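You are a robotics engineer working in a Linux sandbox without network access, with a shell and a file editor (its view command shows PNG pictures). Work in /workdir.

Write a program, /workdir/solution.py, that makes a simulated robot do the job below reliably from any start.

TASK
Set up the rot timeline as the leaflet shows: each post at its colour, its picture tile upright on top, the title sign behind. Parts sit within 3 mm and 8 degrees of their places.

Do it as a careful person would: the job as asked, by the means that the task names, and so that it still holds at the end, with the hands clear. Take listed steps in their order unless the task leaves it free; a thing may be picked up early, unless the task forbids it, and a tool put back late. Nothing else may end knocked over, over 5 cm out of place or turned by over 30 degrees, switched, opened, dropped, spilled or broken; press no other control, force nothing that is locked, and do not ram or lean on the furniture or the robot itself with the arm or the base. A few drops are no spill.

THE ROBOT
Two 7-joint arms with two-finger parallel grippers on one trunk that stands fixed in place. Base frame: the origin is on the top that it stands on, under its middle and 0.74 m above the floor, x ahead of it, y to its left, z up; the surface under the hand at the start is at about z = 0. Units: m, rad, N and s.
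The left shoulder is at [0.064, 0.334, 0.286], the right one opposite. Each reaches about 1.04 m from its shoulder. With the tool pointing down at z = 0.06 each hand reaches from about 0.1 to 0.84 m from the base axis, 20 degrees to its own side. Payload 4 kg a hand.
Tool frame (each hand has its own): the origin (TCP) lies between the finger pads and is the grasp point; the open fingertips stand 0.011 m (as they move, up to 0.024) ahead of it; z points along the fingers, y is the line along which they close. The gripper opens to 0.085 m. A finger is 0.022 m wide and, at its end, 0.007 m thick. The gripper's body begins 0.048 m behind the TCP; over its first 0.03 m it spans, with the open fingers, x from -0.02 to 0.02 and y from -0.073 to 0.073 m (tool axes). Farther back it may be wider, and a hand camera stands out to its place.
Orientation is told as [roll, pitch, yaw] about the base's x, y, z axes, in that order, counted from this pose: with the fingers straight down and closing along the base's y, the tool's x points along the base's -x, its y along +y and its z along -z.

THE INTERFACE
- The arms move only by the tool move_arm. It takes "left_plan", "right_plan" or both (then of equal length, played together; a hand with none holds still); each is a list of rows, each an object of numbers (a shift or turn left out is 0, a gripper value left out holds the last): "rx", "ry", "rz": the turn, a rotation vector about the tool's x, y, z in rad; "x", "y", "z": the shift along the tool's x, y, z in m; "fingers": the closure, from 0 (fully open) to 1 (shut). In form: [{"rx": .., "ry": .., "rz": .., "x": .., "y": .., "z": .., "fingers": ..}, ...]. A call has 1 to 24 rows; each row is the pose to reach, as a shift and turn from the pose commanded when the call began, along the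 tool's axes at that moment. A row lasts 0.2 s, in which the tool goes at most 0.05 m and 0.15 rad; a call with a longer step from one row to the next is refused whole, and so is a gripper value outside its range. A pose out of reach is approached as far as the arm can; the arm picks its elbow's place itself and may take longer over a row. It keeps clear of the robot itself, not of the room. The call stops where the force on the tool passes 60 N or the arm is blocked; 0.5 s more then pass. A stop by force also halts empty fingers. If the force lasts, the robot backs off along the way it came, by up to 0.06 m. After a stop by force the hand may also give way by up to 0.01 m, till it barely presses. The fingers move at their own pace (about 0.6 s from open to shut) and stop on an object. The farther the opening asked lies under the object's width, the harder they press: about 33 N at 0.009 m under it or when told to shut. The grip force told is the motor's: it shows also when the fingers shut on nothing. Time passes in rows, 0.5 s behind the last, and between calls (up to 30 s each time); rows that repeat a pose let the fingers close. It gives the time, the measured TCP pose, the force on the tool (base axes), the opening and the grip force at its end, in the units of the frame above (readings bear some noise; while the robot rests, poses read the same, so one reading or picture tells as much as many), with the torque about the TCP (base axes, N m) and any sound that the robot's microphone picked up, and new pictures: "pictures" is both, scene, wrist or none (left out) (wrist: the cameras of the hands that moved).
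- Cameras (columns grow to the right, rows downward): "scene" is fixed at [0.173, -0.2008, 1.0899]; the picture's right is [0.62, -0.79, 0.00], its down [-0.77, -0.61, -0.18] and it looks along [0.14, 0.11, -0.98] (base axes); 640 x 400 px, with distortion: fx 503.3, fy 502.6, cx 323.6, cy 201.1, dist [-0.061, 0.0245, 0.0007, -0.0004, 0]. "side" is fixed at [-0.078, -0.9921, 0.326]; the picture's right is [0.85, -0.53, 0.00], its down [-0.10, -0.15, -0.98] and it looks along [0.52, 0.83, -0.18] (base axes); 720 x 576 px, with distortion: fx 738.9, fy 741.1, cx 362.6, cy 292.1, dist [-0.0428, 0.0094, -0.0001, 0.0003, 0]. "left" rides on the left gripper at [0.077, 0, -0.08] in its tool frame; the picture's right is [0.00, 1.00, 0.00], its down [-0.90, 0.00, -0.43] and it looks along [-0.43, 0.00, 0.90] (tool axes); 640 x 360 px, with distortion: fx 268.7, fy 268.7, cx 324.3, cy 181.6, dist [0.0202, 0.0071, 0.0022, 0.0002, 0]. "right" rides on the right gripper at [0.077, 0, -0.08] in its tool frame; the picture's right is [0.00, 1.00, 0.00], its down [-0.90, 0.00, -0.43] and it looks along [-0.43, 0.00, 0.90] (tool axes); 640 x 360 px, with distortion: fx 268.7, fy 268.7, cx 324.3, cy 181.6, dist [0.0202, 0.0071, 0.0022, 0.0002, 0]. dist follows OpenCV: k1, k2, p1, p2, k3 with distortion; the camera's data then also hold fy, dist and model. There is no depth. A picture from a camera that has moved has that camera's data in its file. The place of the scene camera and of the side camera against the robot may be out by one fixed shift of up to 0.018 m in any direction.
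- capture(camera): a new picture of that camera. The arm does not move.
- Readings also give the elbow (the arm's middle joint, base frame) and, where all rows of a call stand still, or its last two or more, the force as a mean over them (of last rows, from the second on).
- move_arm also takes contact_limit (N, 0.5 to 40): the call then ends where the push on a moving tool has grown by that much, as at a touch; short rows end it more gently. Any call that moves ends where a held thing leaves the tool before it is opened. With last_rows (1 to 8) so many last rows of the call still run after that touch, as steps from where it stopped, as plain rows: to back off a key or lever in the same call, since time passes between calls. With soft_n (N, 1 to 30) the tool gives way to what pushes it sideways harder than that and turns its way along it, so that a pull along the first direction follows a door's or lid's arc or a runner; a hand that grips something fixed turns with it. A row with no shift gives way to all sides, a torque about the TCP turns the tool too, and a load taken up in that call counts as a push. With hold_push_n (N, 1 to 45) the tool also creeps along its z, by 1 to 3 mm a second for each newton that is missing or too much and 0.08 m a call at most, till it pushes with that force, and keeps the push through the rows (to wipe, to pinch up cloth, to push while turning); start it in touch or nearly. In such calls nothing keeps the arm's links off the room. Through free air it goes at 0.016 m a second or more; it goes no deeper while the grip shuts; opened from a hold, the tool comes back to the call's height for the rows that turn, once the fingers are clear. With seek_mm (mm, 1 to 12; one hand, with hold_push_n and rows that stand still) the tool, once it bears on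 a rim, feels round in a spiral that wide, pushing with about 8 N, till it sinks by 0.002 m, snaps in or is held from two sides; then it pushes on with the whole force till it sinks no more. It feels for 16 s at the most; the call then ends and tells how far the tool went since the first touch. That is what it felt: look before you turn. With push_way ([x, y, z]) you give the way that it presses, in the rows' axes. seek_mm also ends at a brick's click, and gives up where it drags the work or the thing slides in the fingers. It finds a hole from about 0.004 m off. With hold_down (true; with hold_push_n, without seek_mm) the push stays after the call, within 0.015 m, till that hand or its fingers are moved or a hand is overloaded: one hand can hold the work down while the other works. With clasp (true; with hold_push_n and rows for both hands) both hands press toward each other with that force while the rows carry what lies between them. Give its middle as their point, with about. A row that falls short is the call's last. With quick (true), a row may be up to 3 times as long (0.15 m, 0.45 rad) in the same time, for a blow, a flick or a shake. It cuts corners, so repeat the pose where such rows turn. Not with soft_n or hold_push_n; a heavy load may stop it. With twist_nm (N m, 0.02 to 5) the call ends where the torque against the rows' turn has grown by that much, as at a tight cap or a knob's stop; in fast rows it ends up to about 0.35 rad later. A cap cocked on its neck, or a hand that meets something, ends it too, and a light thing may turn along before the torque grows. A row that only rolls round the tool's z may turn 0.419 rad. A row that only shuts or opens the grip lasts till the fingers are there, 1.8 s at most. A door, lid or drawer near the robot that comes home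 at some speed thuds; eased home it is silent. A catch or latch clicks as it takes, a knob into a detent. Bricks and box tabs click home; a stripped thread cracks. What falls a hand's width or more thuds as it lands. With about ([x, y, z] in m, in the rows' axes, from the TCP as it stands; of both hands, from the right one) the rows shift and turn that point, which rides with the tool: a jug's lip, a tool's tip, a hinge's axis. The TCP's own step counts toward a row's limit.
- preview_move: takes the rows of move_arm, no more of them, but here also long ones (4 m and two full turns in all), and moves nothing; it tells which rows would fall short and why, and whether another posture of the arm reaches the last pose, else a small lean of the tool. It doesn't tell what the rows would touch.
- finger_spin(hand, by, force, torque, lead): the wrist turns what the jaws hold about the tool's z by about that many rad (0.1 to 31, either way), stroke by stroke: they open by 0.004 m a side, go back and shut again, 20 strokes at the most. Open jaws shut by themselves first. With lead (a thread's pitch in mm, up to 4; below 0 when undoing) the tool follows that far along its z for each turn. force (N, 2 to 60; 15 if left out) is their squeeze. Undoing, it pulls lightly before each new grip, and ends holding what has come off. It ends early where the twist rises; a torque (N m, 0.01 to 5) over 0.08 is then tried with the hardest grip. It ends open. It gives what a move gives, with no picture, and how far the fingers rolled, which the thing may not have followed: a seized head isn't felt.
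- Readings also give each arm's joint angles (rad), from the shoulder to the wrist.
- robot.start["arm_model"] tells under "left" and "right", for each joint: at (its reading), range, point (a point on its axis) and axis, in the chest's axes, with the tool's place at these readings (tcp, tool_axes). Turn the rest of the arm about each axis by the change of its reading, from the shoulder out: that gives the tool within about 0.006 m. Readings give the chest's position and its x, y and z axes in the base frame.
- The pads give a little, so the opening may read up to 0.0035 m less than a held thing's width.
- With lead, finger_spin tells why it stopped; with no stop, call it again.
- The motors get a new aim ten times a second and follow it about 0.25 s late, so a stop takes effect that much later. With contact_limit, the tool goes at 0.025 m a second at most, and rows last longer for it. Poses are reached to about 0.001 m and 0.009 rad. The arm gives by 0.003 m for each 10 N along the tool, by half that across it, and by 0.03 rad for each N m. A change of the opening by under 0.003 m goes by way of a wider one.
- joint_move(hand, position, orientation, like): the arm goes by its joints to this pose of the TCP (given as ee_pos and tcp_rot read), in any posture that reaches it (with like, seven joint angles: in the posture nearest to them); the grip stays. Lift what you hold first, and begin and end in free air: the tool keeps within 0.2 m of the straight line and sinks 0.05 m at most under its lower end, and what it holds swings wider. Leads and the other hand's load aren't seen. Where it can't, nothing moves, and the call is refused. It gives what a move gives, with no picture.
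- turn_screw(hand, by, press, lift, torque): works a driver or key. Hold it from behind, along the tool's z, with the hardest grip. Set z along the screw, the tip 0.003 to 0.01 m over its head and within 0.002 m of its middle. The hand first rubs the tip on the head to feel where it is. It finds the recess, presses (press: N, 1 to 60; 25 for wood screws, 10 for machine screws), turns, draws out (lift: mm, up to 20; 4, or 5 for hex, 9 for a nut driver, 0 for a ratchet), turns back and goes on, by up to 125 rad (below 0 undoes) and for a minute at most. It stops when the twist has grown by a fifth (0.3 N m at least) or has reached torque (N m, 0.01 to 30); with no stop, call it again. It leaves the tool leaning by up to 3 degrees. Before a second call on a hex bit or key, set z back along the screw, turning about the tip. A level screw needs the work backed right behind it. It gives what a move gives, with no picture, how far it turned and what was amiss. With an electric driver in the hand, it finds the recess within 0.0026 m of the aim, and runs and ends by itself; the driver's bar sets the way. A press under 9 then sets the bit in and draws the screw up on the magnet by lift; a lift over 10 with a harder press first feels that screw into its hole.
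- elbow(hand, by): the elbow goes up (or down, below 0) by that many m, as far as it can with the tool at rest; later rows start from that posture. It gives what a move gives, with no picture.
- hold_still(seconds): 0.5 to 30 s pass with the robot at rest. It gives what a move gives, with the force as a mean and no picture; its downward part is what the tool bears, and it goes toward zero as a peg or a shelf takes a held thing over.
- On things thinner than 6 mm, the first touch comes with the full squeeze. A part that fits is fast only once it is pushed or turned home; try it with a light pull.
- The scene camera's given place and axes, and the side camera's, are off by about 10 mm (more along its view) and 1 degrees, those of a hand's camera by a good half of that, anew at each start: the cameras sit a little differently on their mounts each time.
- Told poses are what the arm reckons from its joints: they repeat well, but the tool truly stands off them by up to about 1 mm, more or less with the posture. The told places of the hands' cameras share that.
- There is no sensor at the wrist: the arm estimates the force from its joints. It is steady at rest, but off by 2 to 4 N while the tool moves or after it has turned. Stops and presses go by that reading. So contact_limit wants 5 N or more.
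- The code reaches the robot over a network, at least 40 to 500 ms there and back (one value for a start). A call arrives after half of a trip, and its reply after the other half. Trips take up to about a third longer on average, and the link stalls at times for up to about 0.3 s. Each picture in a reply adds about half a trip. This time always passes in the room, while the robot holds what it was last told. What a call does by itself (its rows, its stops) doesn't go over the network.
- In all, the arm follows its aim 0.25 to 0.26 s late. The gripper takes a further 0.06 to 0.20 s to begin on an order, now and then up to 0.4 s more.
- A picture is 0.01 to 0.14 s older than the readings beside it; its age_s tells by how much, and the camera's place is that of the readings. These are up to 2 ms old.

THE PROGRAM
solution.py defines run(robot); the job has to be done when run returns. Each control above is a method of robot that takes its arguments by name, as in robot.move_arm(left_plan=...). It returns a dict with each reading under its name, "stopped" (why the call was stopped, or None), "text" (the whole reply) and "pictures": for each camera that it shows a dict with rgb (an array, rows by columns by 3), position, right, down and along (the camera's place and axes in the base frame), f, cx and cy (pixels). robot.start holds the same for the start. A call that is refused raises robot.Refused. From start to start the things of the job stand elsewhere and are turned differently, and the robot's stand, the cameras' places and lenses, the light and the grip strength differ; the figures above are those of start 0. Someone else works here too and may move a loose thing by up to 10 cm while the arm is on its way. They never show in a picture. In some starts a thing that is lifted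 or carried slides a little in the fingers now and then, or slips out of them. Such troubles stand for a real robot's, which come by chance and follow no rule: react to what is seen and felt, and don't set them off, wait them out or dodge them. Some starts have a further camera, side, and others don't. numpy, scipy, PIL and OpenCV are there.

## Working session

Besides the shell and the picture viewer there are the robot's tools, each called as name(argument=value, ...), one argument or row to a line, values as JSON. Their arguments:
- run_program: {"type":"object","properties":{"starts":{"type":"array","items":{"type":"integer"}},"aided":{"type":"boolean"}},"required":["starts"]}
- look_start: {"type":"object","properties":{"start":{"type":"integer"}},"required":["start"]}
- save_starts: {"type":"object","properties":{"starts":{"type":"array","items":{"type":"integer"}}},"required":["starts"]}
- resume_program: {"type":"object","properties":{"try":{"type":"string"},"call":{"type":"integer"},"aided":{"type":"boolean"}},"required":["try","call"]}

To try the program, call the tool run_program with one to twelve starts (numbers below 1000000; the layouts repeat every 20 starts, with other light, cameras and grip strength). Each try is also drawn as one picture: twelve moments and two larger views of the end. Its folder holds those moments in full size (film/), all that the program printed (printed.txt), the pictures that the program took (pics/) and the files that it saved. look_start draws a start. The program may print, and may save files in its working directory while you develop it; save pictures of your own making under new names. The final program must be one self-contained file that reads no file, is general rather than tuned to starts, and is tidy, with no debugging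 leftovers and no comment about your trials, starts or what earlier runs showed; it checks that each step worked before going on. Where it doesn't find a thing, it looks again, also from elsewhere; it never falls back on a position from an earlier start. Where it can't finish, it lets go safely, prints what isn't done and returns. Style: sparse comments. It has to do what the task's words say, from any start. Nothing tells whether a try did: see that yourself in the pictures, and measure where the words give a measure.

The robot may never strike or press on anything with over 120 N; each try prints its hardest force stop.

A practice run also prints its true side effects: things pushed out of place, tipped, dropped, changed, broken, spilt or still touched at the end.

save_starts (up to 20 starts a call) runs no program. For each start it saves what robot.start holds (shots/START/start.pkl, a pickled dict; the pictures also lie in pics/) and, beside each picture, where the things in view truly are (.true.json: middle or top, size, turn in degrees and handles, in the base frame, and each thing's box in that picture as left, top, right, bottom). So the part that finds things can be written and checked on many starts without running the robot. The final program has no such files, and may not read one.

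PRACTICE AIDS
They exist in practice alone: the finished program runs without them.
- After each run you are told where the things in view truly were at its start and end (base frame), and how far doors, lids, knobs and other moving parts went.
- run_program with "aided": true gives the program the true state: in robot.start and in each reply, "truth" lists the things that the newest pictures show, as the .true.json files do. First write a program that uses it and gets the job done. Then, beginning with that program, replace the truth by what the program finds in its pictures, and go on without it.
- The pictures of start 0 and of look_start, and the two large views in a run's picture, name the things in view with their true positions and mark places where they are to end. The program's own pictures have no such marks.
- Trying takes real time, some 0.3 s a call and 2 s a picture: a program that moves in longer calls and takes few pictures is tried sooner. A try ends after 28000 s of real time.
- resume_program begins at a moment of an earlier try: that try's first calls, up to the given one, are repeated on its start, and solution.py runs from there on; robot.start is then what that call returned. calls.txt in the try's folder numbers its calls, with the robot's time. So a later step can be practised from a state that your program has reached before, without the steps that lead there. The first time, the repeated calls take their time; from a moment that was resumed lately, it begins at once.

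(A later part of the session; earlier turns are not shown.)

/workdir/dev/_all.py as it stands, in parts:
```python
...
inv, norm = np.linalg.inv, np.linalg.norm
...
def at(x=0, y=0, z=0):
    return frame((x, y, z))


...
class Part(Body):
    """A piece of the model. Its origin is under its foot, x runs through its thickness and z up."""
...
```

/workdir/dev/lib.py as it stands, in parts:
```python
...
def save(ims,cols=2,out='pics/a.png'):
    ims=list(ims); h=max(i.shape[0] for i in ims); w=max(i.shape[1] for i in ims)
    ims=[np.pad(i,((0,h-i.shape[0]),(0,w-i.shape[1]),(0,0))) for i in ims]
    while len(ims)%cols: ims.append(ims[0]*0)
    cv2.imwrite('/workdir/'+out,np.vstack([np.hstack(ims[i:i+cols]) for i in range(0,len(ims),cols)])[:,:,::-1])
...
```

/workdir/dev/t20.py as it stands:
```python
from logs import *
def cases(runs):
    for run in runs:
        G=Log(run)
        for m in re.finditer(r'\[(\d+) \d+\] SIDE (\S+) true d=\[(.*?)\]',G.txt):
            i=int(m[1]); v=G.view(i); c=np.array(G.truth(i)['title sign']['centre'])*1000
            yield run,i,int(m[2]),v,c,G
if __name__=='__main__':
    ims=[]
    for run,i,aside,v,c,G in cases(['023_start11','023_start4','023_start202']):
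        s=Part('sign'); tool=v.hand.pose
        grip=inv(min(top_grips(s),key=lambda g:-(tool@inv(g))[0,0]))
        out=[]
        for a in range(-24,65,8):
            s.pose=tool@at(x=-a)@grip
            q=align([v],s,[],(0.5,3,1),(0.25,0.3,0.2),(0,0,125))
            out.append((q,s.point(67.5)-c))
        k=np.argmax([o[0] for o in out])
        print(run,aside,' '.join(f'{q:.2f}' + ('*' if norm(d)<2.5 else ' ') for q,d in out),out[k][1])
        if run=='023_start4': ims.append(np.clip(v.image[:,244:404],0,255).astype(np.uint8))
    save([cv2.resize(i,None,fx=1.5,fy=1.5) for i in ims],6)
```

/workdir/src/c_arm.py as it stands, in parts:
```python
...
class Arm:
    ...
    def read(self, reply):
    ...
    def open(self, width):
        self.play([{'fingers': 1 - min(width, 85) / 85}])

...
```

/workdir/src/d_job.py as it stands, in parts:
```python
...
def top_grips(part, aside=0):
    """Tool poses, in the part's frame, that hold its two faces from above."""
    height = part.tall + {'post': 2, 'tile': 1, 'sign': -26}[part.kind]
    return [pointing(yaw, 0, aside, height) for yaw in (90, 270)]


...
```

```bash
cd /workdir; cat dev/lib.py dev/logs.py; ls runs/027_start17; wc runs/027_start17/debug.txt; cat runs/027_start17/printed.txt | head -60
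```

```text
import glob,pickle,sys,os
_src=''.join(open(f).read() for f in sorted(glob.glob('/workdir/src/*.py')))
open('/workdir/dev/_all.py','w').write(_src)
exec(compile(_src,'/workdir/dev/_all.py','exec'))
np.set_printoptions(precision=2,suppress=True,linewidth=160)
def tool_of(r,side):
    T=frame(1000*np.array(r[side+'_ee_pos']),Rotation.from_euler('xyz',r[side+'_tcp_rot']).as_rotvec())
    return T@spun(y=np.pi)
def draw(v,bodies,others=(),s=2,all_=False):
    im=cv2.resize(np.clip(v.image,0,255).astype(np.uint8),None,fx=s,fy=s,interpolation=cv2.INTER_CUBIC)
    for b in bodies:
        if not len(b.points): P=apply(b.pose,next(outline(b.boxes,1.5))); ok=np.ones(len(P),bool)&(apply(inv(v.pose),P)[:,2]>5)
        else: P=apply(b.pose,b.points); ok=v.sees(P,[*bodies,*others])
        for u in v.project(P[ok]):
            if abs(u).max()<3000: cv2.circle(im,tuple(np.rint(((u+0.5)*s-0.5)*16).astype(int).tolist()),12,(0,255,255),-1,cv2.LINE_AA,4)
    return im
def save(ims,cols=2,out='pics/a.png'):
    ims=list(ims); h=max(i.shape[0] for i in ims); w=max(i.shape[1] for i in ims)
    ims=[np.pad(i,((0,h-i.shape[0]),(0,w-i.shape[1]),(0,0))) for i in ims]
    while len(ims)%cols: ims.append(ims[0]*0)
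    cv2.imwrite('/workdir/'+out,np.vstack([np.hstack(ims[i:i+cols]) for i in range(0,len(ims),cols)])[:,:,::-1])
def ortho(v,T,ra,rb,res,ax=(0,1)):
    A,B=np.meshgrid(np.arange(*ra,res),np.arange(*rb,res)); P=np.zeros(A.shape+(3,)); P[...,ax[0]]=A; P[...,ax[1]]=B
    return v.sample(v.project(apply(T,P)))
from lib import *
def load(run):
    out=[]
    with open(f'/workdir/runs/{run}/log.pkl','rb') as f:
        while True:
            try: out.append(pickle.load(f))
            except Exception: break
    return out
def pic(rec):
    (k,p),=[(k,p) for k,p in rec[2]['pictures'].items()][:1]
    return k,{**p,'rgb':cv2.imdecode(p['rgb'],1)}
import re
TIL=['apple core','carton','shirt','tin can','bottle','cracked cup']
def tname(p): return TIL[p.index]+' tile' if p.kind=='tile' else p.name
class Log:
    """views and true poses of a logged run"""
    def __init__(s,run):
        s.L=load(run); s.txt=open(f'/workdir/runs/{run}/debug.txt').read(); s.mount={}; s.base={}; s.gains={}
        for m in re.finditer(r'\[(\d+) \d+\] mount \[(.*?)\] \[(.*?)\] base \[(.*?)\] (\S+)',s.txt):
            i=int(m[1]); k,p=pic(s.L[i]); f=lambda t:np.array(t.split(),float)
            s.mount[k]=frame(f(m[2]),f(m[3])*DEG); s.base[k]=at(*f(m[4]))@spun(z=float(m[5])*DEG); s.gains[k]=balance(View(p,s.mount[k]),s.base[k])
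    def view(s,i):
        k,p=pic(s.L[i]); j=i
        while k+'_ee_pos' not in s.L[j][2]: j-=1
        r=s.L[j][2]; v=View(p,s.mount[k],hand_body(1000*r[k+'_opening'],tool_of(r,k)),s.gains[k]); v.side=k; return v
    def truth(s,i): return {t['name']:t for t in s.L[i][2].get('truth') or []}
    def caps(s): return [i for i,r in enumerate(s.L) if r[0]=='capture' and r[1]['camera']!='scene']
calls.txt
debug.txt
film
film.png
log.pkl
pics
printed.txt
solution.py
  634 11952 58030 runs/027_start17/debug.txt
0 True [-0.9  0.5 68. ] 0
1 True [-1.   1.3 68. ] 0
the right hand has met something
no grip on the title sign is free
2 False [105.6 -78.3  -6. ] 90
cpu 25 calls 455 time 678.6
```

```bash
cd /workdir; grep -n "RESULT\|FORCED" runs/027_start17/debug.txt; awk 'NR>=330 && NR<=520' runs/027_start17/debug.txt | cut -c1-150 | sed 's/ q \[[^]]*\]//' 
```

```text
93:[61 107] FORCED {'in': ['stand_sign', 'carry'], 'skip': -1, 'row': 6, 'n': 1} 13
148:[99 158] RESULT 0 True [-0.95  0.47 68.03] 0
189:[130 212] FORCED {'in': ['lift'], 'skip': -1, 'row': 0, 'late': 1} 4
229:[158 250] RESULT 1 True [-1.03  1.31 68.01] 0
279:[194 311] FORCED {'in': ['stand_sign', 'carry'], 'skip': -1, 'row': 1, 'n': 1} 9
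632:[453 670] RESULT 2 False [105.63 -78.31  -5.95] 90
[233 367]       go r [264.8   5.7 245. ] err [-0.9  0.5 -1. ] [-2. -5. -3.]  w 15.1
[234 367]    align title sign q 0.71 [0.23 2.84 1.2 ] [ 5.12 -0.25 -0.01] true d=[-0.87  1.03 -0.54] yaw -90.0 tilt 7
[234 367]    rate [0.61]
[234 367] sight -> True
[234 367] sits False [ 0.5  -2.34  7.09]
[234 367] == bring title sign 
[234 367] grip right place [324.71  38.93 131.85] [ 0.   0.1 -1. ] (3, 19)
[235 369]       open r 19 -> 19.1
[236 371]       go r [324.5  32.6 243.7] err [-0.9 -0.1  1.2] [-3. -3.  3.]  w 19.1
[237 372]       go r [324.5  32.6 196.5] err [ 0.7  0.5 -0.1] [ 3. -1.  3.]  w 19.1
[238 376]       go r [324.7  38.6 134.8] err [ 0.2 -0.3 -0.4] [ 1. -1. -3.]  w 19.1
[239 377]       go r [324.7  38.9 131.8] err [0.2 0.5 0.5] [ 2. -1. -4.]  w 19.1
[240 378]       open r 0 -> 2.9
[241 380]       go r [324.6  39.3 158.3] err [-0.1  0.2 -0.1] [ 0. -3.  2.]  w 2.9
[242 382]       go r [354.5  39.4 158.2] err [ 0.1  0.2 -0.4] [-2. -0. -2.]  w 3.2
[242 382] == insert right title sign
[242 382] == stand_sign right 
[243 383]       go r [369.4  45.5 158.3] err [0.  0.3 4. ] [13.  5. -1.]  w 3.2
[244 384]       go r [369.4  45.5 158.3] err [ 1.1 -0.3  3. ] [-1. -2.  1.]  w 3.2
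[245 384]       go r [369.4  45.5 158.3] err [ 1.1 -1.   2.2] [-5. -2.  1.]  w 3.2
[245 384] TROUBLE the right hand has met something
[245 384] == put_back right 
[245 384] == stand_sign right 
[246 386]       go r [370.5  44.5  89.4] err [-0.9  0.8 68.2] [-7. -2. -1.] touch w 2.9
[247 387]       open r 6.2 -> 6.1
[248 391]       go r [369.6  45.3 117. ] err [-0.3 -0.4  0.1] [2. 2. 1.]  w 6.1
[249 392]       open r 0 -> 2.9
[250 393]       go r [369.3  44.8 148.2] err [ 0.2 -0.1  0.3] [-0.  0. -0.]  w 2.9
[251 393]    align title sign q 0.43 [ 0.02 -0.87  0.02] [-0.01 -0.15  0.01] true d=[-0.75 15.05  0.17] yaw -90.0 tilt 0
[251 393]    align title sign q 0.43 [ 0.01 -1.83  0.01] [-0.02 -0.14  0.  ] true d=[-0.69 28.03  0.09] yaw -90.0 tilt 0
[251 393]    align title sign q 0.44 [ 0.02 -1.49  0.01] [-0.02 -0.08  0.01] true d=[-0.6  39.67  0.  ] yaw -90.0 tilt 0
[251 393]    align title sign q 0.46 [ 0.03 -1.03  0.  ] [-0.01 -0.05  0.  ] true d=[-0.55 51.22 -0.06] yaw -90.0 tilt 0
[251 393]    align title sign q 0.43 [-0.09 -1.02  0.  ] [-0.01 -0.01  0.03] true d=[-0.35 63.21 -0.15] yaw -90.0 tilt 0
[252 396]       go r [ 454.7 -190.   148.5] err [-0.8 -0.9  0. ] [ 1. -5. -1.]  w 2.9
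[253 399]       go r [ 486.3 -354.7  148.5] err [-1.1  0.4 -0.1] [-4.  6. -2.]  w 2.9
[254 400]       go r [ 486.3 -354.7  145.2] err [ 0.5  0.5 -0.1] [ 2. -3. -1.]  w 2.9
[255 400]       go r [ 486.3 -354.7  141.2] err [ 0.3 -0.8  0.9] [ 2. -5. -1.]  w 2.9
[256 402]       go r [ 486.3 -354.7  117.2] err [ 0.3  0.1 19.3] [ 2. -5. -0.] touch w 2.9
[256 402] sunk 0.7
[257 403]       go r [ 486.6 -354.6  156.5] err [-0.5  0.3  0.2] [ 0.  9. -1.]  w 2.9
[258 404]       go r [ 478.1 -354.3  156.7] err [ 0.5 -0.7 -0.3] [-1. -2.  1.]  w 2.9
[259 408]       go r [ 478.6 -355.   132.4] err [-0.5  0.2  5.1] [-1.  2. -2.] touch w 2.9
[260 409]       go r [ 478.1 -354.8  149.5] err [0.5 0.4 0.3] [ 2. -2.  1.]  w 2.9
[261 410]       go r [ 486.3 -354.7  145.5] err [ 0.  -0.3 -0. ] [ 2. -3. -1.]  w 2.9
[262 411]       go r [ 486.3 -354.7  141.5] err [-0.1 -0.2 -0.4] [ 2. -3. -1.]  w 2.9
[263 413]       go r [ 486.3 -354.7  117.5] err [ 0.  -0.4 18.9] [ 3. -6.  2.] touch w 2.9
[263 413] sunk 1.1
[264 414]       go r [ 486.3 -355.1  148.4] err [-0.6  0.4  0. ] [-7. 10.  0.]  w 2.9
[265 415]       go r [ 486.3 -353.9  145.5] err [ 0.3 -0.2 -0.4] [ 3. -5.  2.]  w 2.9
[266 416]       go r [ 486.3 -353.9  141.5] err [-0.4 -0.3  0.4] [-6.  2.  2.]  w 2.9
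[267 417]       go r [ 486.3 -353.9  117.5] err [ 0.6  0.1 19.2] [-4.  2.  2.] touch w 2.9
[267 417] sunk 0.8
[268 418]       go r [ 486.9 -353.8  148.7] err [-0.7 -0.4 -0.4] [ 1.  2. -0.]  w 2.9
[269 419]       go r [ 486.3 -355.5  145.5] err [0.4 0.4 0.7] [ 3. -7.  1.]  w 2.9
[270 420]       go r [ 486.3 -355.5  141.5] err [-0.3  0.4 -0.5] [ 3.  0. -7.]  w 2.9
[271 422]       go r [ 486.3 -355.5  117.5] err [ 0.5 -0.8 18.4] [ 6. -5. -6.] touch w 2.9
[271 422] sunk 1.6
[272 423]       go r [ 486.8 -356.3  147.9] err [-0.7  0.4  0.1] [-6.  9. -1.]  w 2.9
[273 424]       go r [ 487.1 -354.7  145.5] err [ 0.  -0.2 -0. ] [-2. -3.  4.]  w 2.9
[274 425]       go r [ 487.1 -354.7  141.5] err [0.4 1.  0.1] [-2. -5.  4.]  w 2.9
[275 427]       go r [ 487.1 -354.7  117.5] err [ 0.5 -0.2 19. ] [3. 4. 2.] touch w 2.9
[275 427] sunk 1.0
[276 428]       go r [ 487.6 -354.9  148.5] err [-0.5  0.6 -0.2] [-0. -0. -0.]  w 2.9
[277 428]       go r [ 485.5 -354.7  145.5] err [ 0.1 -0.4 -0.1] [ 2. -5. -7.]  w 2.9
[278 429]       go r [ 485.5 -354.7  141.5] err [-0.7  0.9 -0. ] [-5.  4.  2.]  w 2.9
[279 431]       go r [ 485.5 -354.7  117.5] err [ 0.3  0.4 19.8] [-11.   6.  -0.] touch w 2.9
[279 431] sunk 0.2
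[280 432]       go r [ 485.8 -354.3  149.3] err [-0.5 -0.3  0.2] [ 9. -2.  0.]  w 2.9
[281 433]       go r [ 487.1 -353.9  145.5] err [-0.1  0.2 -0.3] [-4. -5.  7.]  w 2.9
[282 434]       go r [ 487.1 -353.9  141.5] err [ 0.2 -0.3  0.6] [ 7.  4. -1.]  w 2.9
[283 436]       go r [ 487.1 -353.9  117.5] err [ 0.7 -0.2 18.2] [ 9.  4. -1.] touch w 2.9
[283 436] sunk 1.8
[284 437]       go r [ 487.8 -354.1  147.7] err [0.1 0.6 0.1] [-2. -2. -0.]  w 2.9
[285 438]       go r [ 485.5 -355.5  145.5] err [-0.7  0.2 -0.7] [-4. -5. -0.]  w 2.9
[286 438]       go r [ 485.5 -355.5  141.5] err [ 0.2 -0.5  0.2] [-2.  4. -1.]  w 2.9
[287 440]       go r [ 485.5 -355.5  117.5] err [ 0.2 -0.3 20.2] [-4.  4. -1.] touch w 2.9
[287 440] sunk -0.2
[288 441]       go r [ 485.7 -355.8  149.7] err [-0.4  0.1 -0.5] [ 2. -0. -0.]  w 2.9
[289 442]       go r [ 485.5 -353.9  145.5] err [ 0.  -0.5  0.1] [ 7.  2. -1.]  w 2.9
[290 443]       go r [ 485.5 -353.9  141.5] err [0.6 0.6 0.8] [-4. -7. -1.]  w 2.9
[291 445]       go r [ 485.5 -353.9  117.5] err [ 0.7  0.1 19.1] [-4. -7. -0.] touch w 2.9
[291 445] sunk 0.9
[292 446]       go r [ 486.2 -353.8  148.6] err [-1.6 -0.3  0.1] [ 0. -0. -1.]  w 2.9
[293 447]       go r [ 487.1 -355.5  145.5] err [ 0.5 -0.1  0.1] [-2.  4. -2.]  w 2.9
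[294 448]       go r [ 487.1 -355.5  141.5] err [ 0.1 -0.2 -0. ] [-4.  4. -2.]  w 2.9
[295 451]       go r [ 487.1 -355.5  117.5] err [ 0.4  0.  18.1] [ 8.  2. -0.] touch w 2.9
[295 451] sunk 1.9
[296 451]       go r [ 487.5 -355.5  147.6] err [-0.3  0.8 -0.5] [-3.  0.  2.]  w 2.9
[297 452]       go r [ 486.3 -353.   145.5] err [-0.2 -1.1  0.2] [-4. -5. -0.]  w 2.9
[298 453]       go r [ 486.3 -353.   141.5] err [0.3 1.  0.4] [5. 4. 2.]  w 2.9
[299 455]       go r [ 486.3 -353.   117.5] err [ 0.5 -0.1 18.5] [ 9. -3.  2.] touch w 2.9
[299 455] sunk 1.5
[300 456]       go r [ 486.8 -353.1  148. ] err [-0.6  0.3 -0.4] [-9.  2. -2.]  w 2.9
[301 457]       go r [ 486.3 -356.4  145.5] err [0.1 0.3 0.4] [-0. -1. -0.]  w 2.9
[302 458]       go r [ 486.3 -356.4  141.5] err [ 0.5  0.2 -0.7] [-0. -1.  2.]  w 2.9
[303 460]       go r [ 486.3 -356.4  117.5] err [ 0.5  0.1 18.3] [ 5. -2.  3.] touch w 2.9
[303 460] sunk 1.7
[304 461]       go r [ 486.8 -356.3  147.8] err [-1.2  0.  -0.6] [ 0.  4. -2.]  w 2.9
[305 462]       go r [ 488.  -354.7  145.5] err [ 0.7 -0.1  0.6] [-6.  2. -0.]  w 2.9
[306 463]       go r [ 488.  -354.7  141.5] err [-0.4  0.3 -0.6] [ 3.  0. -0.]  w 2.9
[307 465]       go r [ 488.  -354.7  117.5] err [ 0.4  0.1 18. ] [10.  2.  4.] touch w 2.9
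[307 465] sunk 2.0
[308 466]       go r [ 488.4 -354.6  147.5] err [-1.2  0.1 -0.1] [-8. -6. -0.]  w 2.9
[309 467]       go r [ 484.6 -354.7  145.5] err [1.2 0.3 0.1] [ 2.  4. -5.]  w 2.9
[310 468]       go r [ 484.6 -354.7  141.5] err [-0.6 -0.6  0.2] [-0. -5.  4.]  w 2.9
[311 469]       go r [ 484.6 -354.7  117.5] err [-0.1 -0.5 20.4] [-2. -5.  4.] touch w 2.9
[311 469] sunk -0.4
[312 470]       go r [ 484.5 -355.2  149.9] err [-0.5  0.  -0.6] [3. 0. 0.]  w 2.9
[313 471]       go r [ 486.3 -352.1  145.5] err [ 0.6 -0.1 -0.1] [ 1.  4. -7.]  w 2.9
[314 472]       go r [ 486.3 -352.1  141.5] err [-0.4  0.1  0.6] [-0. -5.  4.]  w 2.9
[315 474]       go r [ 486.3 -352.1  117.5] err [ 0.   0.  18.6] [ 1. -6.  4.] touch w 2.9
[315 474] sunk 1.4
[316 475]       go r [ 486.3 -352.1  148.1] err [-0.7 -0.3 -0.4] [-0.  1. -2.]  w 2.9
[317 476]       go r [ 486.3 -357.3  145.5] err [ 1.2 -0.3  0.5] [1. 4. 4.]  w 2.9
[318 476]       go r [ 486.3 -357.3  141.5] err [-0.5  0.1 -0.1] [-0. -5. -5.]  w 2.9
[319 479]       go r [ 486.3 -357.3  117.5] err [ 0.2  0.2 18.7] [-0. -8. -3.] touch w 2.9
[319 479] sunk 1.3
[320 480]       go r [ 486.5 -357.1  148.2] err [-0.5  0.  -0.6] [ 0.  5. -2.]  w 2.9
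[320 480] == stand_sign right 
[321 482]       go r [ 454.7 -190.   147.6] err [-0.9 -0.3 -1. ] [-2. -3.  6.]  w 2.9
[322 485]       go r [369.3  45.5 147.6] err [1.4 0.4 0.6] [-2.  1. -5.]  w 2.9
[323 490]       go r [370.7  45.9  89.5] err [ 0.   0.2 28.2] [-2.  0.  0.] touch w 2.9
[324 492]       go r [370.7  46.1 148.7] err [-0.6 -0.4  0.1] [ 4. -0.  2.]  w 2.9
[325 495]       go r [ 454.7 -190.   148.8] err [0.1 0.3 0.3] [-2.  1. -7.]  w 2.9
[326 497]       go r [ 486.3 -354.7  148.8] err [ 1.8  0.  -0.7] [-0.  2.  2.]  w 2.9
[327 498]       go r [ 486.3 -354.7  145.7] err [-0.5  0.2  0.1] [-2.  2.  2.]  w 2.9
[328 499]       go r [ 486.3 -354.7  141.7] err [0.  0.2 0.4] [ 5. -8.  2.]  w 2.9
[329 501]       go r [ 486.3 -354.7  117.7] err [ 0.2 -0.2 17.8] [ 8. -8.  4.] touch w 2.9
[329 501] sunk 2.2
[330 502]       go r [ 486.5 -354.9  155.5] err [ 0.  -0.2  0.4] [-3. -0. -2.]  w 2.9
[331 503]       go r [ 478.5 -355.1  155.9] err [-0.8 -0.1 -1.1] [ 0. -0. -0.]  w 2.9
[332 507]       go r [ 477.7 -355.2  130.8] err [0.5 0.6 7.3] [-5.  2.  0.] touch w 2.9
[333 508]       go r [ 478.2 -354.6  150.1] err [-0.6 -0.2 -0.2] [ 2. -2. -0.]  w 2.9
[334 509]       go r [ 486.3 -354.7  146.1] err [ 1.  -0.2 -0.1] [2. 1. 2.]  w 2.9
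[335 510]       go r [ 486.3 -354.7  142.1] err [-0.4 -0.1  0.1] [2. 1. 2.]  w 2.9
[336 512]       go r [ 486.3 -354.7  118.1] err [ 0.3 -0.3 17.8] [ 5. -5.  2.] touch w 2.9
[336 512] sunk 2.2
[337 513]       go r [ 486.6 -355.   147.9] err [-0.8  0.6 -0.5] [-7.  9.  0.]  w 2.9
[338 514]       go r [ 486.3 -353.9  146.1] err [-0.2  0.   0.4] [ 5. -5.  2.]  w 2.9
[339 515]       go r [ 486.3 -353.9  142.1] err [ 0.2 -0.2 -0.7] [-4.  4. -6.]  w 2.9
[340 517]       go r [ 486.3 -353.9  118.1] err [ 1.  -0.6 17.7] [ 5. -1. -6.] touch w 2.9
[340 517] sunk 2.3
[341 518]       go r [ 487.3 -354.5  147.8] err [-1.   0.5 -0.4] [-9.  1. -1.]  w 2.9
[342 518]       go r [ 486.3 -355.5  146.1] err [ 0.2 -0.4  0.3] [ 2. -1.  4.]  w 2.9
[343 520]       go r [ 486.3 -355.5  142.1] err [ 0.6  0.8 -0.1] [ 3. -1.  4.]  w 2.9
[344 522]       go r [ 486.3 -355.5  118.1] err [ 0.5  0.6 17.8] [ 5. -3. -0.] touch w 2.9
[344 522] sunk 2.2
[345 522]       go r [ 486.8 -354.9  147.9] err [-0.9  0.2  0.2] [-2.  5.  0.]  w 2.9
[346 523]       go r [ 487.1 -354.7  146.1] err [ 0.7 -0.2 -0.7] [ 3.  2. -0.]  w 2.9
[347 524]       go r [ 487.1 -354.7  142.1] err [ 0.1  0.  -0.1] [-7. -4.  1.]  w 2.9
[348 526]       go r [ 487.1 -354.7  118.1] err [ 0.  -0.8 18.1] [-2. -5. -0.] touch w 2.9
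[348 526] sunk 1.9
[349 527]       go r [ 487.1 -355.5  148.2] err [-0.4  0.6 -0.2] [-2.  0.  0.]  w 2.9
[350 528]       go r [ 485.5 -354.7  146.1] err [ 0.4 -0.2 -0.3] [-4. -5. -0.]  w 2.9
[351 529]       go r [ 485.5 -354.7  142.1] err [-0.4  1.  -0. ] [ 1.  4. -0.]  w 2.9
[352 530]       go r [ 485.5 -354.7  118.1] err [ 0.   0.2 20.2] [ 3.  4. -0.] touch w 2.9
[352 530] sunk -0.2
[353 531]       go r [ 485.5 -354.5  150.3] err [-0.5  0.1 -0.2] [ 2. -0. -0.]  w 2.9
[354 532]       go r [ 487.1 -353.9  146.1] err [ 0.2 -0.4 -0. ] [-4.  4. -0.]  w 2.9
[355 533]       go r [ 487.1 -353.9  142.1] err [ 0.1  0.7 -0.1] [ 3. -7.  1.]  w 2.9
[356 536]       go r [ 487.1 -353.9  118.1] err [-0.1 -0.7 17.6] [ 7. -5.  2.] touch w 2.9
[356 536] sunk 2.4
[357 536]       go r [ 487.  -354.6  147.7] err [-0.2  0.9 -0.3] [-4.  0. -2.]  w 2.9
[358 537]       go r [ 485.5 -355.5  146.1] err [ 0.1 -0.3  0.2] [-4.  4. -1.]  w 2.9
[359 538]       go r [ 485.5 -355.5  142.1] err [ 0.   0.1 -0.6] [ 3. -6. -0.]  w 2.9
[360 540]       go r [ 485.5 -355.5  118.1] err [ 0.6 -0.8 17. ] [ 12. -10.  -0.] touch w 2.9
[360 540] sunk 3.0
[361 541]       go r [ 486.1 -356.3  147.1] err [-1.6  1.8 -0.1] [-9. 12.  1.]  w 2.9
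[362 542]       go r [ 485.5 -353.9  146.1] err [ 1.  -0.2 -0.2] [ 3. -8. -0.]  w 2.9
[363 543]       go r [ 485.5 -353.9  142.1] err [-0.1 -0.3 -0. ] [-5.  2.  1.]  w 2.9
[364 545]       go r [ 485.5 -353.9  118.1] err [ 0.2 -0.3 19.7] [-7.  2.  1.] touch w 2.9
[364 545] sunk 0.3
[365 546]       go r [ 485.7 -354.2  149.8] err [-0.6  0.1  0.3] [ 3. -0.  0.]  w 2.9
[366 547]       go r [ 487.1 -355.5  146.1] err [ 0.5 -0.6 -0.2] [3. 1. 1.]  w 2.9
[367 548]       go r [ 487.1 -355.5  142.1] err [-0.4 -0.1 -0.4] [3. 1. 1.]  w 2.9
[368 550]       go r [ 487.1 -355.5  118.1] err [ 0.2  0.  17.6] [ 5.  1. -0.] touch w 2.9
[368 550] sunk 2.4
[369 551]       go r [ 487.3 -355.5  147.7] err [-0.2  0.4  0. ] [-9.  1.  3.]  w 2.9
[370 551]       go r [ 486.3 -353.   146.1] err [ 0.2  0.1 -0.3] [ 5. -8. -8.]  w 2.9
[371 552]       go r [ 486.3 -353.   142.1] err [ 0.  -0.5 -0.1] [-4.  2. -0.]  w 2.9
[372 554]       go r [ 486.3 -353.   118.1] err [ 0.4 -0.7 17.9] [-4. -1. -0.] touch w 2.9
[372 554] sunk 2.1
[373 555]       go r [ 486.7 -353.7  148. ] err [-0.6  0.1  0.2] [ 0.  3. -0.]  w 2.9
[374 556]       go r [ 486.3 -356.4  146.1] err [-0.5  0.6 -0.5] [ 5.  0. -0.]  w 2.9
[375 556]       go r [ 486.3 -356.4  142.1] err [ 0.2 -0.3  0.2] [-4.  2. -0.]  w 2.9
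[376 559]       go r [ 486.3 -356.4  118.1] err [ 1.1 -0.9 17.9] [-2.  0.  2.] touch w 2.9
[376 559] sunk 2.1
[377 560]       go r [ 487.4 -357.3  148. ] err [-0.6  1.2  0. ] [-2.  0. -2.]  w 2.9
[378 560]       go r [ 488.  -354.7  146.1] err [ 0.4 -0.2 -0.2] [1. 1. 2.]  w 2.9
[379 561]       go r [ 488.  -354.7  142.1] err [-0.5 -0.3 -0.1] [5. 1. 1.]  w 2.9
[380 563]       go r [ 488.  -354.7  118.1] err [ 0.3 -0.4 17.4] [7. 1. 3.] touch w 2.9
```

```bash
cd /workdir; python3 - <<'E'
import re,glob
for f in sorted(glob.glob('runs/02[4-7]_*/debug.txt')):
    L=open(f).read().split('\n'); i=0
    groups={}
    for l in L:
        m=re.match(r'\[(\d+) \d+\]\s+align title sign q (\S+) \[(.*?)\] \[(.*?)\] true d=\[(.*?)\] yaw \S+ tilt (\S+)',l)
        if m: groups.setdefault(int(m[1]),[]).append((float(m[2]),[float(x) for x in m[3].split()],[float(x) for x in m[5].split()],m[6]))
    for k,g in groups.items():
        if len(g) in (4,5):
            print(f[5:-10],k,'DOWN' if len(g)==4 else 'SIDE',' | '.join(f'{q:.2f} {d[1]:5.1f} {d[2]:5.1f}' for q,mv,d,t in g), 'mv0',g[0][1][1:],g[0][3])
E
```

```text
025_start11 70 SIDE 0.74   0.2   0.6 | 0.33  12.0   0.4 | 0.48  24.1   0.6 | 0.41  36.4   0.7 | 0.60  54.9   0.5 mv0 [0.25, -0.05] 0
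025_start11 179 DOWN 0.34  -2.0 -25.7 | 0.35  -0.8 -25.4 | 0.32   7.1 -20.1 | 0.33   5.0 -20.0 mv0 [-1.53, 5.01] 11
025_start11 188 DOWN 0.34   5.1 -23.2 | 0.28   4.0 -22.4 | 0.30   4.9 -22.6 | 0.30   4.2 -22.3 mv0 [4.03, 3.42] 11
025_start11 284 DOWN 0.23 -38.2  -4.4 | 0.24 -38.2  -3.0 | 0.25 -48.8  -3.1 | 0.24 -49.0  -3.6 mv0 [1.93, 3.73] 11
025_start11 305 DOWN 0.22 -53.7 -15.9 | 0.29 -53.6 -15.1 | 0.25 -31.8 -23.0 | 0.25 -31.6 -23.6 mv0 [0.73, 0.69] 11
025_start11 315 DOWN 0.32 -72.2   4.9 | 0.28 -72.2   5.2 | 0.41 -172.9   9.7 | 0.43 -173.3   9.4 mv0 [1.91, -1.94] 11
025_start202 71 SIDE 0.87  -0.3   0.3 | 0.54  15.5   0.3 | 0.45  26.0   0.3 | 0.44  35.7   0.2 | 0.37  48.0   0.2 mv0 [-0.02, 0.17] 1
025_start202 88 SIDE 0.76   1.7   0.5 | 0.46  17.4   0.2 | 0.34  26.6   0.1 | 0.46  36.5  -0.1 | 0.36  48.8  -0.3 mv0 [-1.2, -0.07] 0
025_start202 167 SIDE 0.81   0.2   0.5 | 0.44  14.1   0.5 | 0.37  26.1   0.4 | 0.40  35.9   0.4 | 0.37  48.5   0.3 mv0 [-0.12, 0.02] 1
025_start202 275 DOWN 0.34   2.6 -19.7 | 0.40   2.1 -19.6 | 0.32 -20.2  -8.6 | 0.34 -22.0  -8.3 mv0 [-3.41, 1.05] 11
025_start202 357 DOWN 0.25 -70.7 -22.3 | 0.31 -70.4 -21.2 | 0.29 -73.8 -23.4 | 0.34 -73.6 -24.0 mv0 [0.84, 1.83] 11
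025_start4 70 SIDE 0.64   0.1   0.8 | 0.44  13.6   0.3 | 0.57  33.7   0.5 | 0.55  34.0   0.8 | 0.43  48.9   1.0 mv0 [2.16, -0.34] 0
026_start11 72 SIDE 0.67   0.8   0.7 | 0.45  10.7   0.4 | 0.42  22.9   0.6 | 0.43  35.3   0.7 | 0.36  47.5   0.7 mv0 [-1.57, -0.19] 0
026_start11 130 SIDE 0.71   0.2   0.4 | 0.43  12.0   0.5 | 0.42  24.3   0.6 | 0.41  36.6   0.6 | 0.71  57.4   0.3 mv0 [0.09, 0.06] 0
026_start11 214 SIDE 0.72   0.0   0.3 | 0.71   0.1   0.7 | 0.39  23.0   0.5 | 0.41  35.4   0.6 | 0.36  47.4   0.6 mv0 [-0.82, 0.18] 0
026_start11 268 SIDE 0.26 -55.8   0.5 | 0.26 -42.8   0.5 | 0.36 -31.4   0.6 | 0.57 -18.5   0.8 | 0.75   0.1   0.2 mv0 [0.75, -0.03] 0
026_start11 330 SIDE 0.42 -23.1   0.6 | 0.62  -0.7   0.2 | 0.63  -0.4   0.5 | 0.47  11.8   0.6 | 0.36  28.3   0.2 mv0 [3.42, -0.12] 0
026_start11 398 SIDE 0.72   0.0   0.7 | 0.34   7.9   0.8 | 0.41  24.7   0.6 | 0.41  37.2   0.7 | 0.61  54.2   0.6 mv0 [1.18, -0.25] 0
026_start11 498 SIDE 0.73   0.2   0.2 | 0.73   0.4   0.7 | 0.42  23.0   0.6 | 0.40  35.3   0.8 | 0.35  47.7   0.8 mv0 [-1.21, 0.26] 0
026_start11 563 SIDE 0.69   0.3  -0.1 | 0.41  12.3   0.3 | 0.43  24.7   0.4 | 0.41  36.9   0.4 | 0.71  58.1  -0.1 mv0 [0.05, 0.58] 0
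026_start202 72 SIDE 0.82   0.5   0.3 | 0.53  16.2   0.3 | 0.40  26.6   0.2 | 0.42  36.1   0.2 | 0.42  48.6   0.1 mv0 [-0.42, 0.19] 0
026_start202 137 SIDE 0.82   0.2   0.2 | 0.46  15.7   0.3 | 0.32  25.2   0.3 | 0.40  35.3   0.3 | 0.41  47.5   0.2 mv0 [-1.02, 0.28] 0
026_start202 218 SIDE 0.80   0.7   0.2 | 0.56  16.4   0.4 | 0.35  26.1   0.3 | 0.42  36.0   0.3 | 0.40  48.5   0.2 mv0 [-0.67, 0.25] 0
026_start202 308 DOWN 0.50 162.0 -70.1 | 0.52 162.3 -70.1 | 0.37 180.6 -70.7 | 0.31 180.2 -70.4 mv0 [-0.61, -3.82] 90
026_start202 366 DOWN 0.37 326.9 -58.5 | 0.41 326.4 -58.2 | 0.34 288.1 -87.8 | 0.30 288.1 -87.5 mv0 [-2.57, -4.63] 90
026_start4 72 SIDE 0.90  -0.2   0.1 | 0.92  -0.1   0.4 | 0.34  21.6   0.4 | 0.55  45.7  -0.1 | 0.57  46.1   0.4 mv0 [-0.37, 0.41] 0
026_start4 130 SIDE 0.88  -0.4  -0.4 | 0.88  -0.3  -0.1 | 0.33  20.5   0.1 | 0.34  31.9   0.0 | 0.60  53.0  -0.5 mv0 [-1.79, 0.92] 0
026_start4 173 SIDE 0.87  -0.0  -0.1 | 0.70  -0.1   0.4 | 0.32  22.3   0.2 | 0.54  45.2  -0.5 | 0.54  45.5  -0.0 mv0 [0.21, 0.56] 0
026_start4 231 SIDE 0.82   0.2   0.5 | 0.76   0.6   0.4 | 0.40  21.5   0.5 | 0.52  41.4   0.3 | 0.53  41.8   0.7 mv0 [0.2, 0.0] 0
027_start10 68 SIDE 0.35 -25.9   0.0 | 0.94   0.2  -0.5 | 0.94   0.5   0.1 | 0.94   0.7   0.6 | 0.57  19.7   0.1 mv0 [0.2, -0.11] 0
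027_start10 70 DOWN 0.85   0.3  -1.2 | 0.80   1.9   7.8 | 0.81   2.8  13.2 | 0.52   0.9  26.7 mv0 [-0.17, 0.33] 0
027_start10 135 SIDE 0.94   0.1   1.1 | 0.52  12.6   0.7 | 0.46  26.4   0.8 | 0.44  40.1   0.7 | 0.41  47.8   0.8 mv0 [0.41, -0.45] 0
027_start10 137 DOWN 0.84   0.2   0.6 | 0.82   0.7   4.1 | 0.69   1.1  20.0 | 0.73   1.6  32.0 mv0 [-0.24, -0.74] 0
027_start10 217 SIDE 0.41 -29.1   0.5 | 0.48 -13.1   0.1 | 0.95   0.6   0.4 | 0.95   0.8   0.9 | 0.63  19.6   0.2 mv0 [-0.84, -0.26] 0
027_start10 219 DOWN 0.90   0.7  -0.3 | 0.84   2.5   8.9 | 0.82   3.6  14.5 | 0.78   4.5  18.6 mv0 [0.05, 0.63] 0
027_start10 274 SIDE 0.40 -26.9   0.5 | 0.97  -0.2  -0.3 | 0.95   0.1   0.2 | 0.97   0.2   0.6 | 0.70  19.6   0.2 mv0 [-1.0, -0.14] 0
027_start10 276 DOWN 0.94   0.4  -1.0 | 0.86   2.0   7.5 | 0.83   3.3  14.3 | 0.53   1.1  26.6 mv0 [-0.26, 0.19] 0
027_start10 354 DOWN 0.62   1.0 -30.1 | 0.63   1.4 -21.0 | 0.82  -0.0  -2.7 | 0.86   0.6   3.7 mv0 [-0.03, -0.15] 0
027_start10 427 DOWN 0.86   0.1  -1.0 | 0.87   0.6   2.5 | 0.71   0.9  16.2 | 0.73   1.2  28.7 mv0 [-0.84, 0.11] 0
027_start10 443 SIDE 0.93   0.7   0.5 | 0.68   6.0   0.2 | 0.49  26.4   0.1 | 0.39  40.2   0.1 | 0.38  48.0   0.2 mv0 [-0.14, -0.52] 1
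027_start10 445 DOWN 0.87   0.2   1.2 | 0.84   0.8   5.5 | 0.73   1.2  18.6 | 0.74   1.7  33.0 mv0 [-0.37, -0.67] 0
027_start10 499 DOWN 0.57   0.5 -29.7 | 0.60   1.1 -19.6 | 0.66   1.8 -14.9 | 0.73   0.3   4.0 mv0 [-0.36, -1.59] 1
027_start10 515 SIDE 0.95   0.2   0.4 | 0.95   0.3   0.6 | 0.45  27.1   0.1 | 0.40  40.5  -0.1 | 0.37  50.1  -0.1 mv0 [0.35, -0.23] 1
027_start10 517 DOWN 0.86   0.0   1.1 | 0.84   0.5   4.7 | 0.68   0.9  20.8 | 0.78   1.3  33.0 mv0 [0.05, -0.72] 0
027_start10 578 DOWN 0.87  -0.3   0.1 | 0.85   0.2   4.0 | 0.68   0.5  19.4 | 0.73   1.0  32.0 mv0 [0.52, -0.72] 0
027_start17 68 SIDE 0.45  -6.9   0.3 | 0.80   0.2   0.1 | 0.81   0.5   0.6 | 0.54  12.3   0.5 | 0.34  29.0   0.4 mv0 [-11.67, 0.02] 0
027_start17 70 DOWN 0.75   0.0  -0.5 | 0.77   1.6   8.4 | 0.78   2.9  15.2 | 0.74   3.8  20.4 mv0 [0.2, 0.04] 0
027_start17 143 SIDE 0.83   0.3  -0.8 | 0.93   0.6  -0.0 | 0.43  24.5  -0.5 | 0.38  37.4  -0.6 | 0.34  49.0  -0.7 mv0 [-0.21, 0.52] 0
027_start17 145 DOWN 0.93   0.6   0.7 | 0.94   1.1   3.0 | 0.81   2.1  18.3 | 0.77   2.8  26.4 mv0 [-0.45, -0.48] 0
027_start17 202 SIDE 0.44 -26.6   0.5 | 0.78   0.5   0.1 | 0.76   0.8   0.5 | 0.74   1.1   0.8 | 0.49  18.6   0.6 mv0 [1.16, -0.04] 0
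027_start17 204 DOWN 0.79  -0.5  -0.1 | 0.81   1.4   8.4 | 0.84   2.9  14.6 | 0.80   3.8  18.8 mv0 [0.1, 0.01] 0
027_start17 251 SIDE 0.43  15.1   0.2 | 0.43  28.0   0.1 | 0.44  39.7   0.0 | 0.46  51.2  -0.1 | 0.43  63.2  -0.1 mv0 [-0.87, 0.02] 0
027_start202 68 SIDE 0.30 -50.7  -0.1 | 0.33 -39.3  -0.2 | 0.39 -32.1   0.0 | 0.44 -13.6  -0.4 | 0.98   0.2  -0.9 mv0 [-1.67, -0.13] 0
027_start202 70 DOWN 0.98   0.1  -0.2 | 0.85   2.4   6.6 | 0.98   3.7  10.8 | 0.42   0.1  29.8 mv0 [-0.26, 0.13] 0
027_start202 127 SIDE 0.73   0.6   0.9 | 0.44  14.7   0.4 | 0.49  18.3   0.5 | 0.32  35.8   0.4 | 0.23  47.8   0.5 mv0 [-0.53, -0.65] 0
027_start202 129 DOWN 0.80   0.6   1.6 | 0.83   1.4   6.7 | 0.67   1.7  19.2 | 0.63   2.1  30.1 mv0 [-0.18, -0.63] 0
027_start202 158 SIDE 0.71   0.5   0.3 | 0.58  14.0  -0.3 | 0.45  19.5  -0.1 | 0.47  35.8  -0.2 | 0.25  47.6  -0.2 mv0 [-0.75, -0.59] 0
027_start202 172 SIDE 0.31 -27.1  -0.8 | 0.88   0.4  -0.8 | 0.83   0.7  -0.5 | 0.83   0.9  -0.2 | 0.47  14.9  -0.4 mv0 [-1.21, 0.05] 0
027_start202 205 SIDE 0.31 -22.6  -0.1 | 0.87   0.6  -0.6 | 0.87   0.8  -0.4 | 0.87   1.1  -0.2 | 0.38  27.2  -0.6 mv0 [0.02, -0.09] 0
027_start202 207 DOWN 0.78   0.7   0.1 | 0.72   2.1   8.8 | 0.73   3.2  15.8 | 0.70   4.1  20.9 mv0 [-0.4, 0.0] 1
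027_start202 278 SIDE 0.43 -15.9  -0.3 | 0.95   0.6   0.1 | 0.92   0.8   0.6 | 0.32  20.5   0.3 | 0.55  31.1   0.4 mv0 [-2.28, 0.18] 0
027_start202 280 DOWN 0.84   1.2   0.4 | 0.68   2.5   9.4 | 0.72   3.6  17.2 | 0.66   4.5  23.6 mv0 [-0.08, 0.09] 0
027_start202 320 SIDE 0.33  24.7   1.0 | 0.38  31.6   1.2 | 0.32  47.1   1.0 | 0.26  59.6   1.0 | 0.24  71.4   1.0 mv0 [-1.29, 0.02] 0
027_start4 68 SIDE 0.77   0.3  -0.8 | 0.94   0.6  -1.1 | 0.96   0.8  -0.6 | 0.38  21.0  -0.7 | 0.44  34.6  -0.8 mv0 [-14.98, 0.26] 0
027_start4 70 DOWN 0.93  -0.0  -1.0 | 0.87   1.3   8.1 | 0.83   2.5  15.8 | 0.79   3.3  21.6 mv0 [0.01, -0.13] 0
027_start4 128 SIDE 0.92   0.5  -0.1 | 0.91   0.5   0.2 | 0.38  21.4   0.1 | 0.47  43.1  -0.2 | 0.49  43.4   0.2 mv0 [-0.35, 0.27] 0
027_start4 130 DOWN 0.88   1.0  -0.1 | 0.85   1.6   3.3 | 0.68   2.2  19.1 | 0.63   2.8  27.4 mv0 [0.18, -0.09] 0
027_start4 188 SIDE 0.36 -30.1  -0.0 | 0.98  -0.3  -0.4 | 1.00  -0.1   0.0 | 1.00   0.2   0.5 | 0.59  12.7   0.0 mv0 [1.35, 0.02] 0
027_start4 190 DOWN 0.90   0.5  -1.4 | 0.86   2.5   7.8 | 0.87   3.9  14.3 | 0.83   4.9  19.0 mv0 [0.11, 0.81] 0
027_start4 242 DOWN 0.88   0.1  -0.4 | 0.79   0.8  10.1 | 0.73   1.4  19.4 | 0.66   2.0  27.6 mv0 [-0.52, 0.88] 0
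027_start4 297 DOWN 0.71  -2.2 -30.8 | 0.73  -1.6 -21.0 | 0.90  -0.9  -6.9 | 0.92  -0.3  -2.8 mv0 [1.87, -0.36] 0
027_start4 311 SIDE 0.91   0.9   0.3 | 0.91   0.9   0.6 | 0.46  21.6   0.1 | 0.54  41.3  -0.1 | 0.56  41.6   0.3 mv0 [-0.15, -0.2] 0
027_start4 313 DOWN 0.89   0.9  -0.0 | 0.79   1.6   3.8 | 0.73   2.2  18.4 | 0.66   2.7  26.7 mv0 [-0.33, -0.39] 0
027_start4 373 DOWN 0.87   0.1  -0.6 | 0.84   0.7   2.9 | 0.73   1.3  19.0 | 0.63   1.8  27.4 mv0 [0.29, 0.13] 0
027_start4 388 SIDE 0.89   0.4   0.5 | 0.91   0.4   0.8 | 0.42  21.5   0.5 | 0.51  43.2   0.3 | 0.53  43.5   0.7 mv0 [0.22, 0.08] 1
027_start4 390 DOWN 0.92   0.5   0.8 | 0.82   1.1   4.2 | 0.69   1.7  19.5 | 0.64   2.3  27.7 mv0 [-0.34, -0.11] 0
027_start4 443 DOWN 0.91   0.4  -0.6 | 0.81   1.0   9.6 | 0.71   1.7  19.1 | 0.67   2.2  27.5 mv0 [-0.53, 0.55] 0
027_start4 456 SIDE 0.95   0.4  -0.8 | 0.96   0.6  -0.5 | 0.49  23.4  -0.7 | 0.39  31.9  -0.3 | 0.61  49.5  -0.8 mv0 [-1.93, 0.5] 0
027_start4 458 DOWN 0.87   0.7  -0.4 | 0.78   1.4   9.7 | 0.74   2.2  19.1 | 0.68   2.8  27.4 mv0 [0.42, 0.06] 0
027_start4 517 DOWN 0.85   0.8  -1.3 | 0.76   1.4   9.7 | 0.75   2.0  19.2 | 0.70   2.5  27.7 mv0 [-0.38, 0.85] 0
```

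```bash
cd /workdir/dev; python3 t20.py
```

```text
023_start11 0 0.52  0.32  0.89* 0.89* 0.90* 0.89* 0.35  0.39  0.31  0.27  0.60  0.60  [-0.7   0.27 -0.35]
023_start11 -12 0.60  0.83* 0.85* 0.84* 0.55  0.56  0.41  0.44  0.42  0.51  0.44  0.50  [-0.31 -0.07  0.55]
023_start11 -22 0.74  0.81* 0.46  0.43  0.39  0.34  0.42  0.39  0.39  0.42  0.53  0.51  [-0.97 -0.82 -0.08]
023_start11 -32 0.70  0.57  0.47  0.43  0.42  0.43  0.40  0.42  0.40  0.33  0.48  0.45  [-0.34 -6.92 -0.12]
023_start11 6 0.46  0.29  0.22  0.90* 0.90* 0.91* 0.32  0.36  0.37  0.36  0.35  0.32  [-1.14 -0.01 -0.97]
023_start11 15 0.48  0.34  0.33  0.73* 0.81* 0.82* 0.83* 0.43  0.34  0.29  0.40  0.37  [-0.27 -0.41  0.06]
023_start11 24 0.48  0.26  0.26  0.38  0.44  0.83* 0.83* 0.85* 0.62  0.35  0.40  0.37  [-0.23 -0.81 -1.67]
023_start11 33 0.51  0.32  0.41  0.38  0.39  0.86* 0.94* 0.94* 0.93* 0.70  0.41  0.30  [-0.61  0.68  1.31]
023_start11 42 0.49  0.39  0.38  0.40  0.40  0.48  0.37  1.00* 1.00* 1.00* 0.77  0.61  [ 0.01 -0.53  0.85]
023_start11 51 0.42  0.30  0.26  0.25  0.27  0.38  0.35  0.45  1.00* 1.00* 1.00* 0.68  [-0.21 -0.46 -0.05]
023_start11 60 0.36  0.21  0.19  0.24  0.28  0.31  0.29  0.30  0.32  1.00* 1.00* 1.00* [-0.38 -0.12  0.66]
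023_start4 0 0.70  0.60  0.50  0.87* 0.87* 0.38  0.54  0.36  0.51  0.51  0.32  0.27  [ 0.91 -0.19 -0.83]
023_start4 -12 0.61  0.78  0.78  0.56  0.48  0.42  0.37  0.36  0.40  0.36  0.33  0.37  [ 0.31  0.21 -3.82]
023_start4 -22 0.84* 0.63  0.57  0.53  0.51  0.41  0.38  0.44  0.33  0.31  0.13  0.20  [ 0.47  1.84 -0.36]
023_start4 -32 1.00  0.72  0.58  0.58  0.51  0.46  0.49  0.45  0.40  0.48  0.42  0.29  [ 0.27 -8.11  1.47]
023_start4 6 0.73  0.54  0.46  0.87* 0.87* 0.89* 0.36  0.39  0.29  0.28  0.18  0.64  [ 0.49 -0.13 -0.48]
023_start4 15 0.51  0.45  0.36  0.34  0.86* 0.86* 0.88* 0.57  0.35  0.43  0.35  0.36  [-0.22  0.1   0.15]
023_start4 24 0.57  0.59  0.33  0.25  0.82* 0.82* 0.83* 0.83* 0.80  0.35  0.53  0.34  [ 0.29 -0.73  0.43]
023_start4 33 0.51  0.57  0.30  0.32  0.39  0.49  0.88* 0.88* 0.88* 0.52  0.35  0.37  [ 0.12 -0.51  0.96]
023_start4 42 0.49  0.48  0.29  0.40  0.32  0.40  0.35  0.89* 0.93* 0.93* 0.64  0.71  [ 0.41 -0.15  0.76]
023_start4 51 0.30  0.48  0.32  0.27  0.27  0.38  0.37  0.46  0.41  0.94* 0.94* 0.68  [ 0.55 -0.61 -0.95]
023_start4 60 0.30  0.45  0.22  0.26  0.29  0.43  0.26  0.27  0.39  0.48  0.94* 0.94* [ 0.36 -0.58  0.19]
023_start202 0 0.56  0.63  0.76* 0.76* 0.78* 0.40  0.57  0.35  0.32  0.23  0.31  0.49  [ 1.21 -0.5  -0.94]
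023_start202 -12 0.75  0.75  0.55  0.55  0.49  0.42  0.49  0.42  0.30  0.34  0.42  0.85  [  0.48 -77.78  -1.31]
023_start202 -22 0.80  0.70  0.54  0.52  0.45  0.59  0.60  0.36  0.40  0.20  0.32  0.33  [ 0.19  1.62 30.85]
```

```bash
cd /workdir/dev; cat > t21.py <<'E'
from logs import *
from t20 import cases
ims=[]
for run,i,aside,v,c,G in cases(['023_start11','023_start202']):
    s=Part('sign'); tool=v.hand.pose
    grip=inv(min(top_grips(s),key=lambda g:-(tool@inv(g))[0,0]))
    s.pose=tool@at(x=-aside)@grip
    ims.append(np.clip(v.image[:,274:374],0,255).astype(np.uint8))
    print(run,aside)
save([cv2.resize(i,None,fx=1.3,fy=1.3) for i in ims],14)
E
python3 t21.py | tr '\n' ' '
```

```text
023_start11 0 023_start11 -12 023_start11 -22 023_start11 -32 023_start11 6 023_start11 15 023_start11 24 023_start11 33 023_start11 42 023_start11 51 023_start11 60 023_start202 0 023_start202 -12 023_start202 -22 
```

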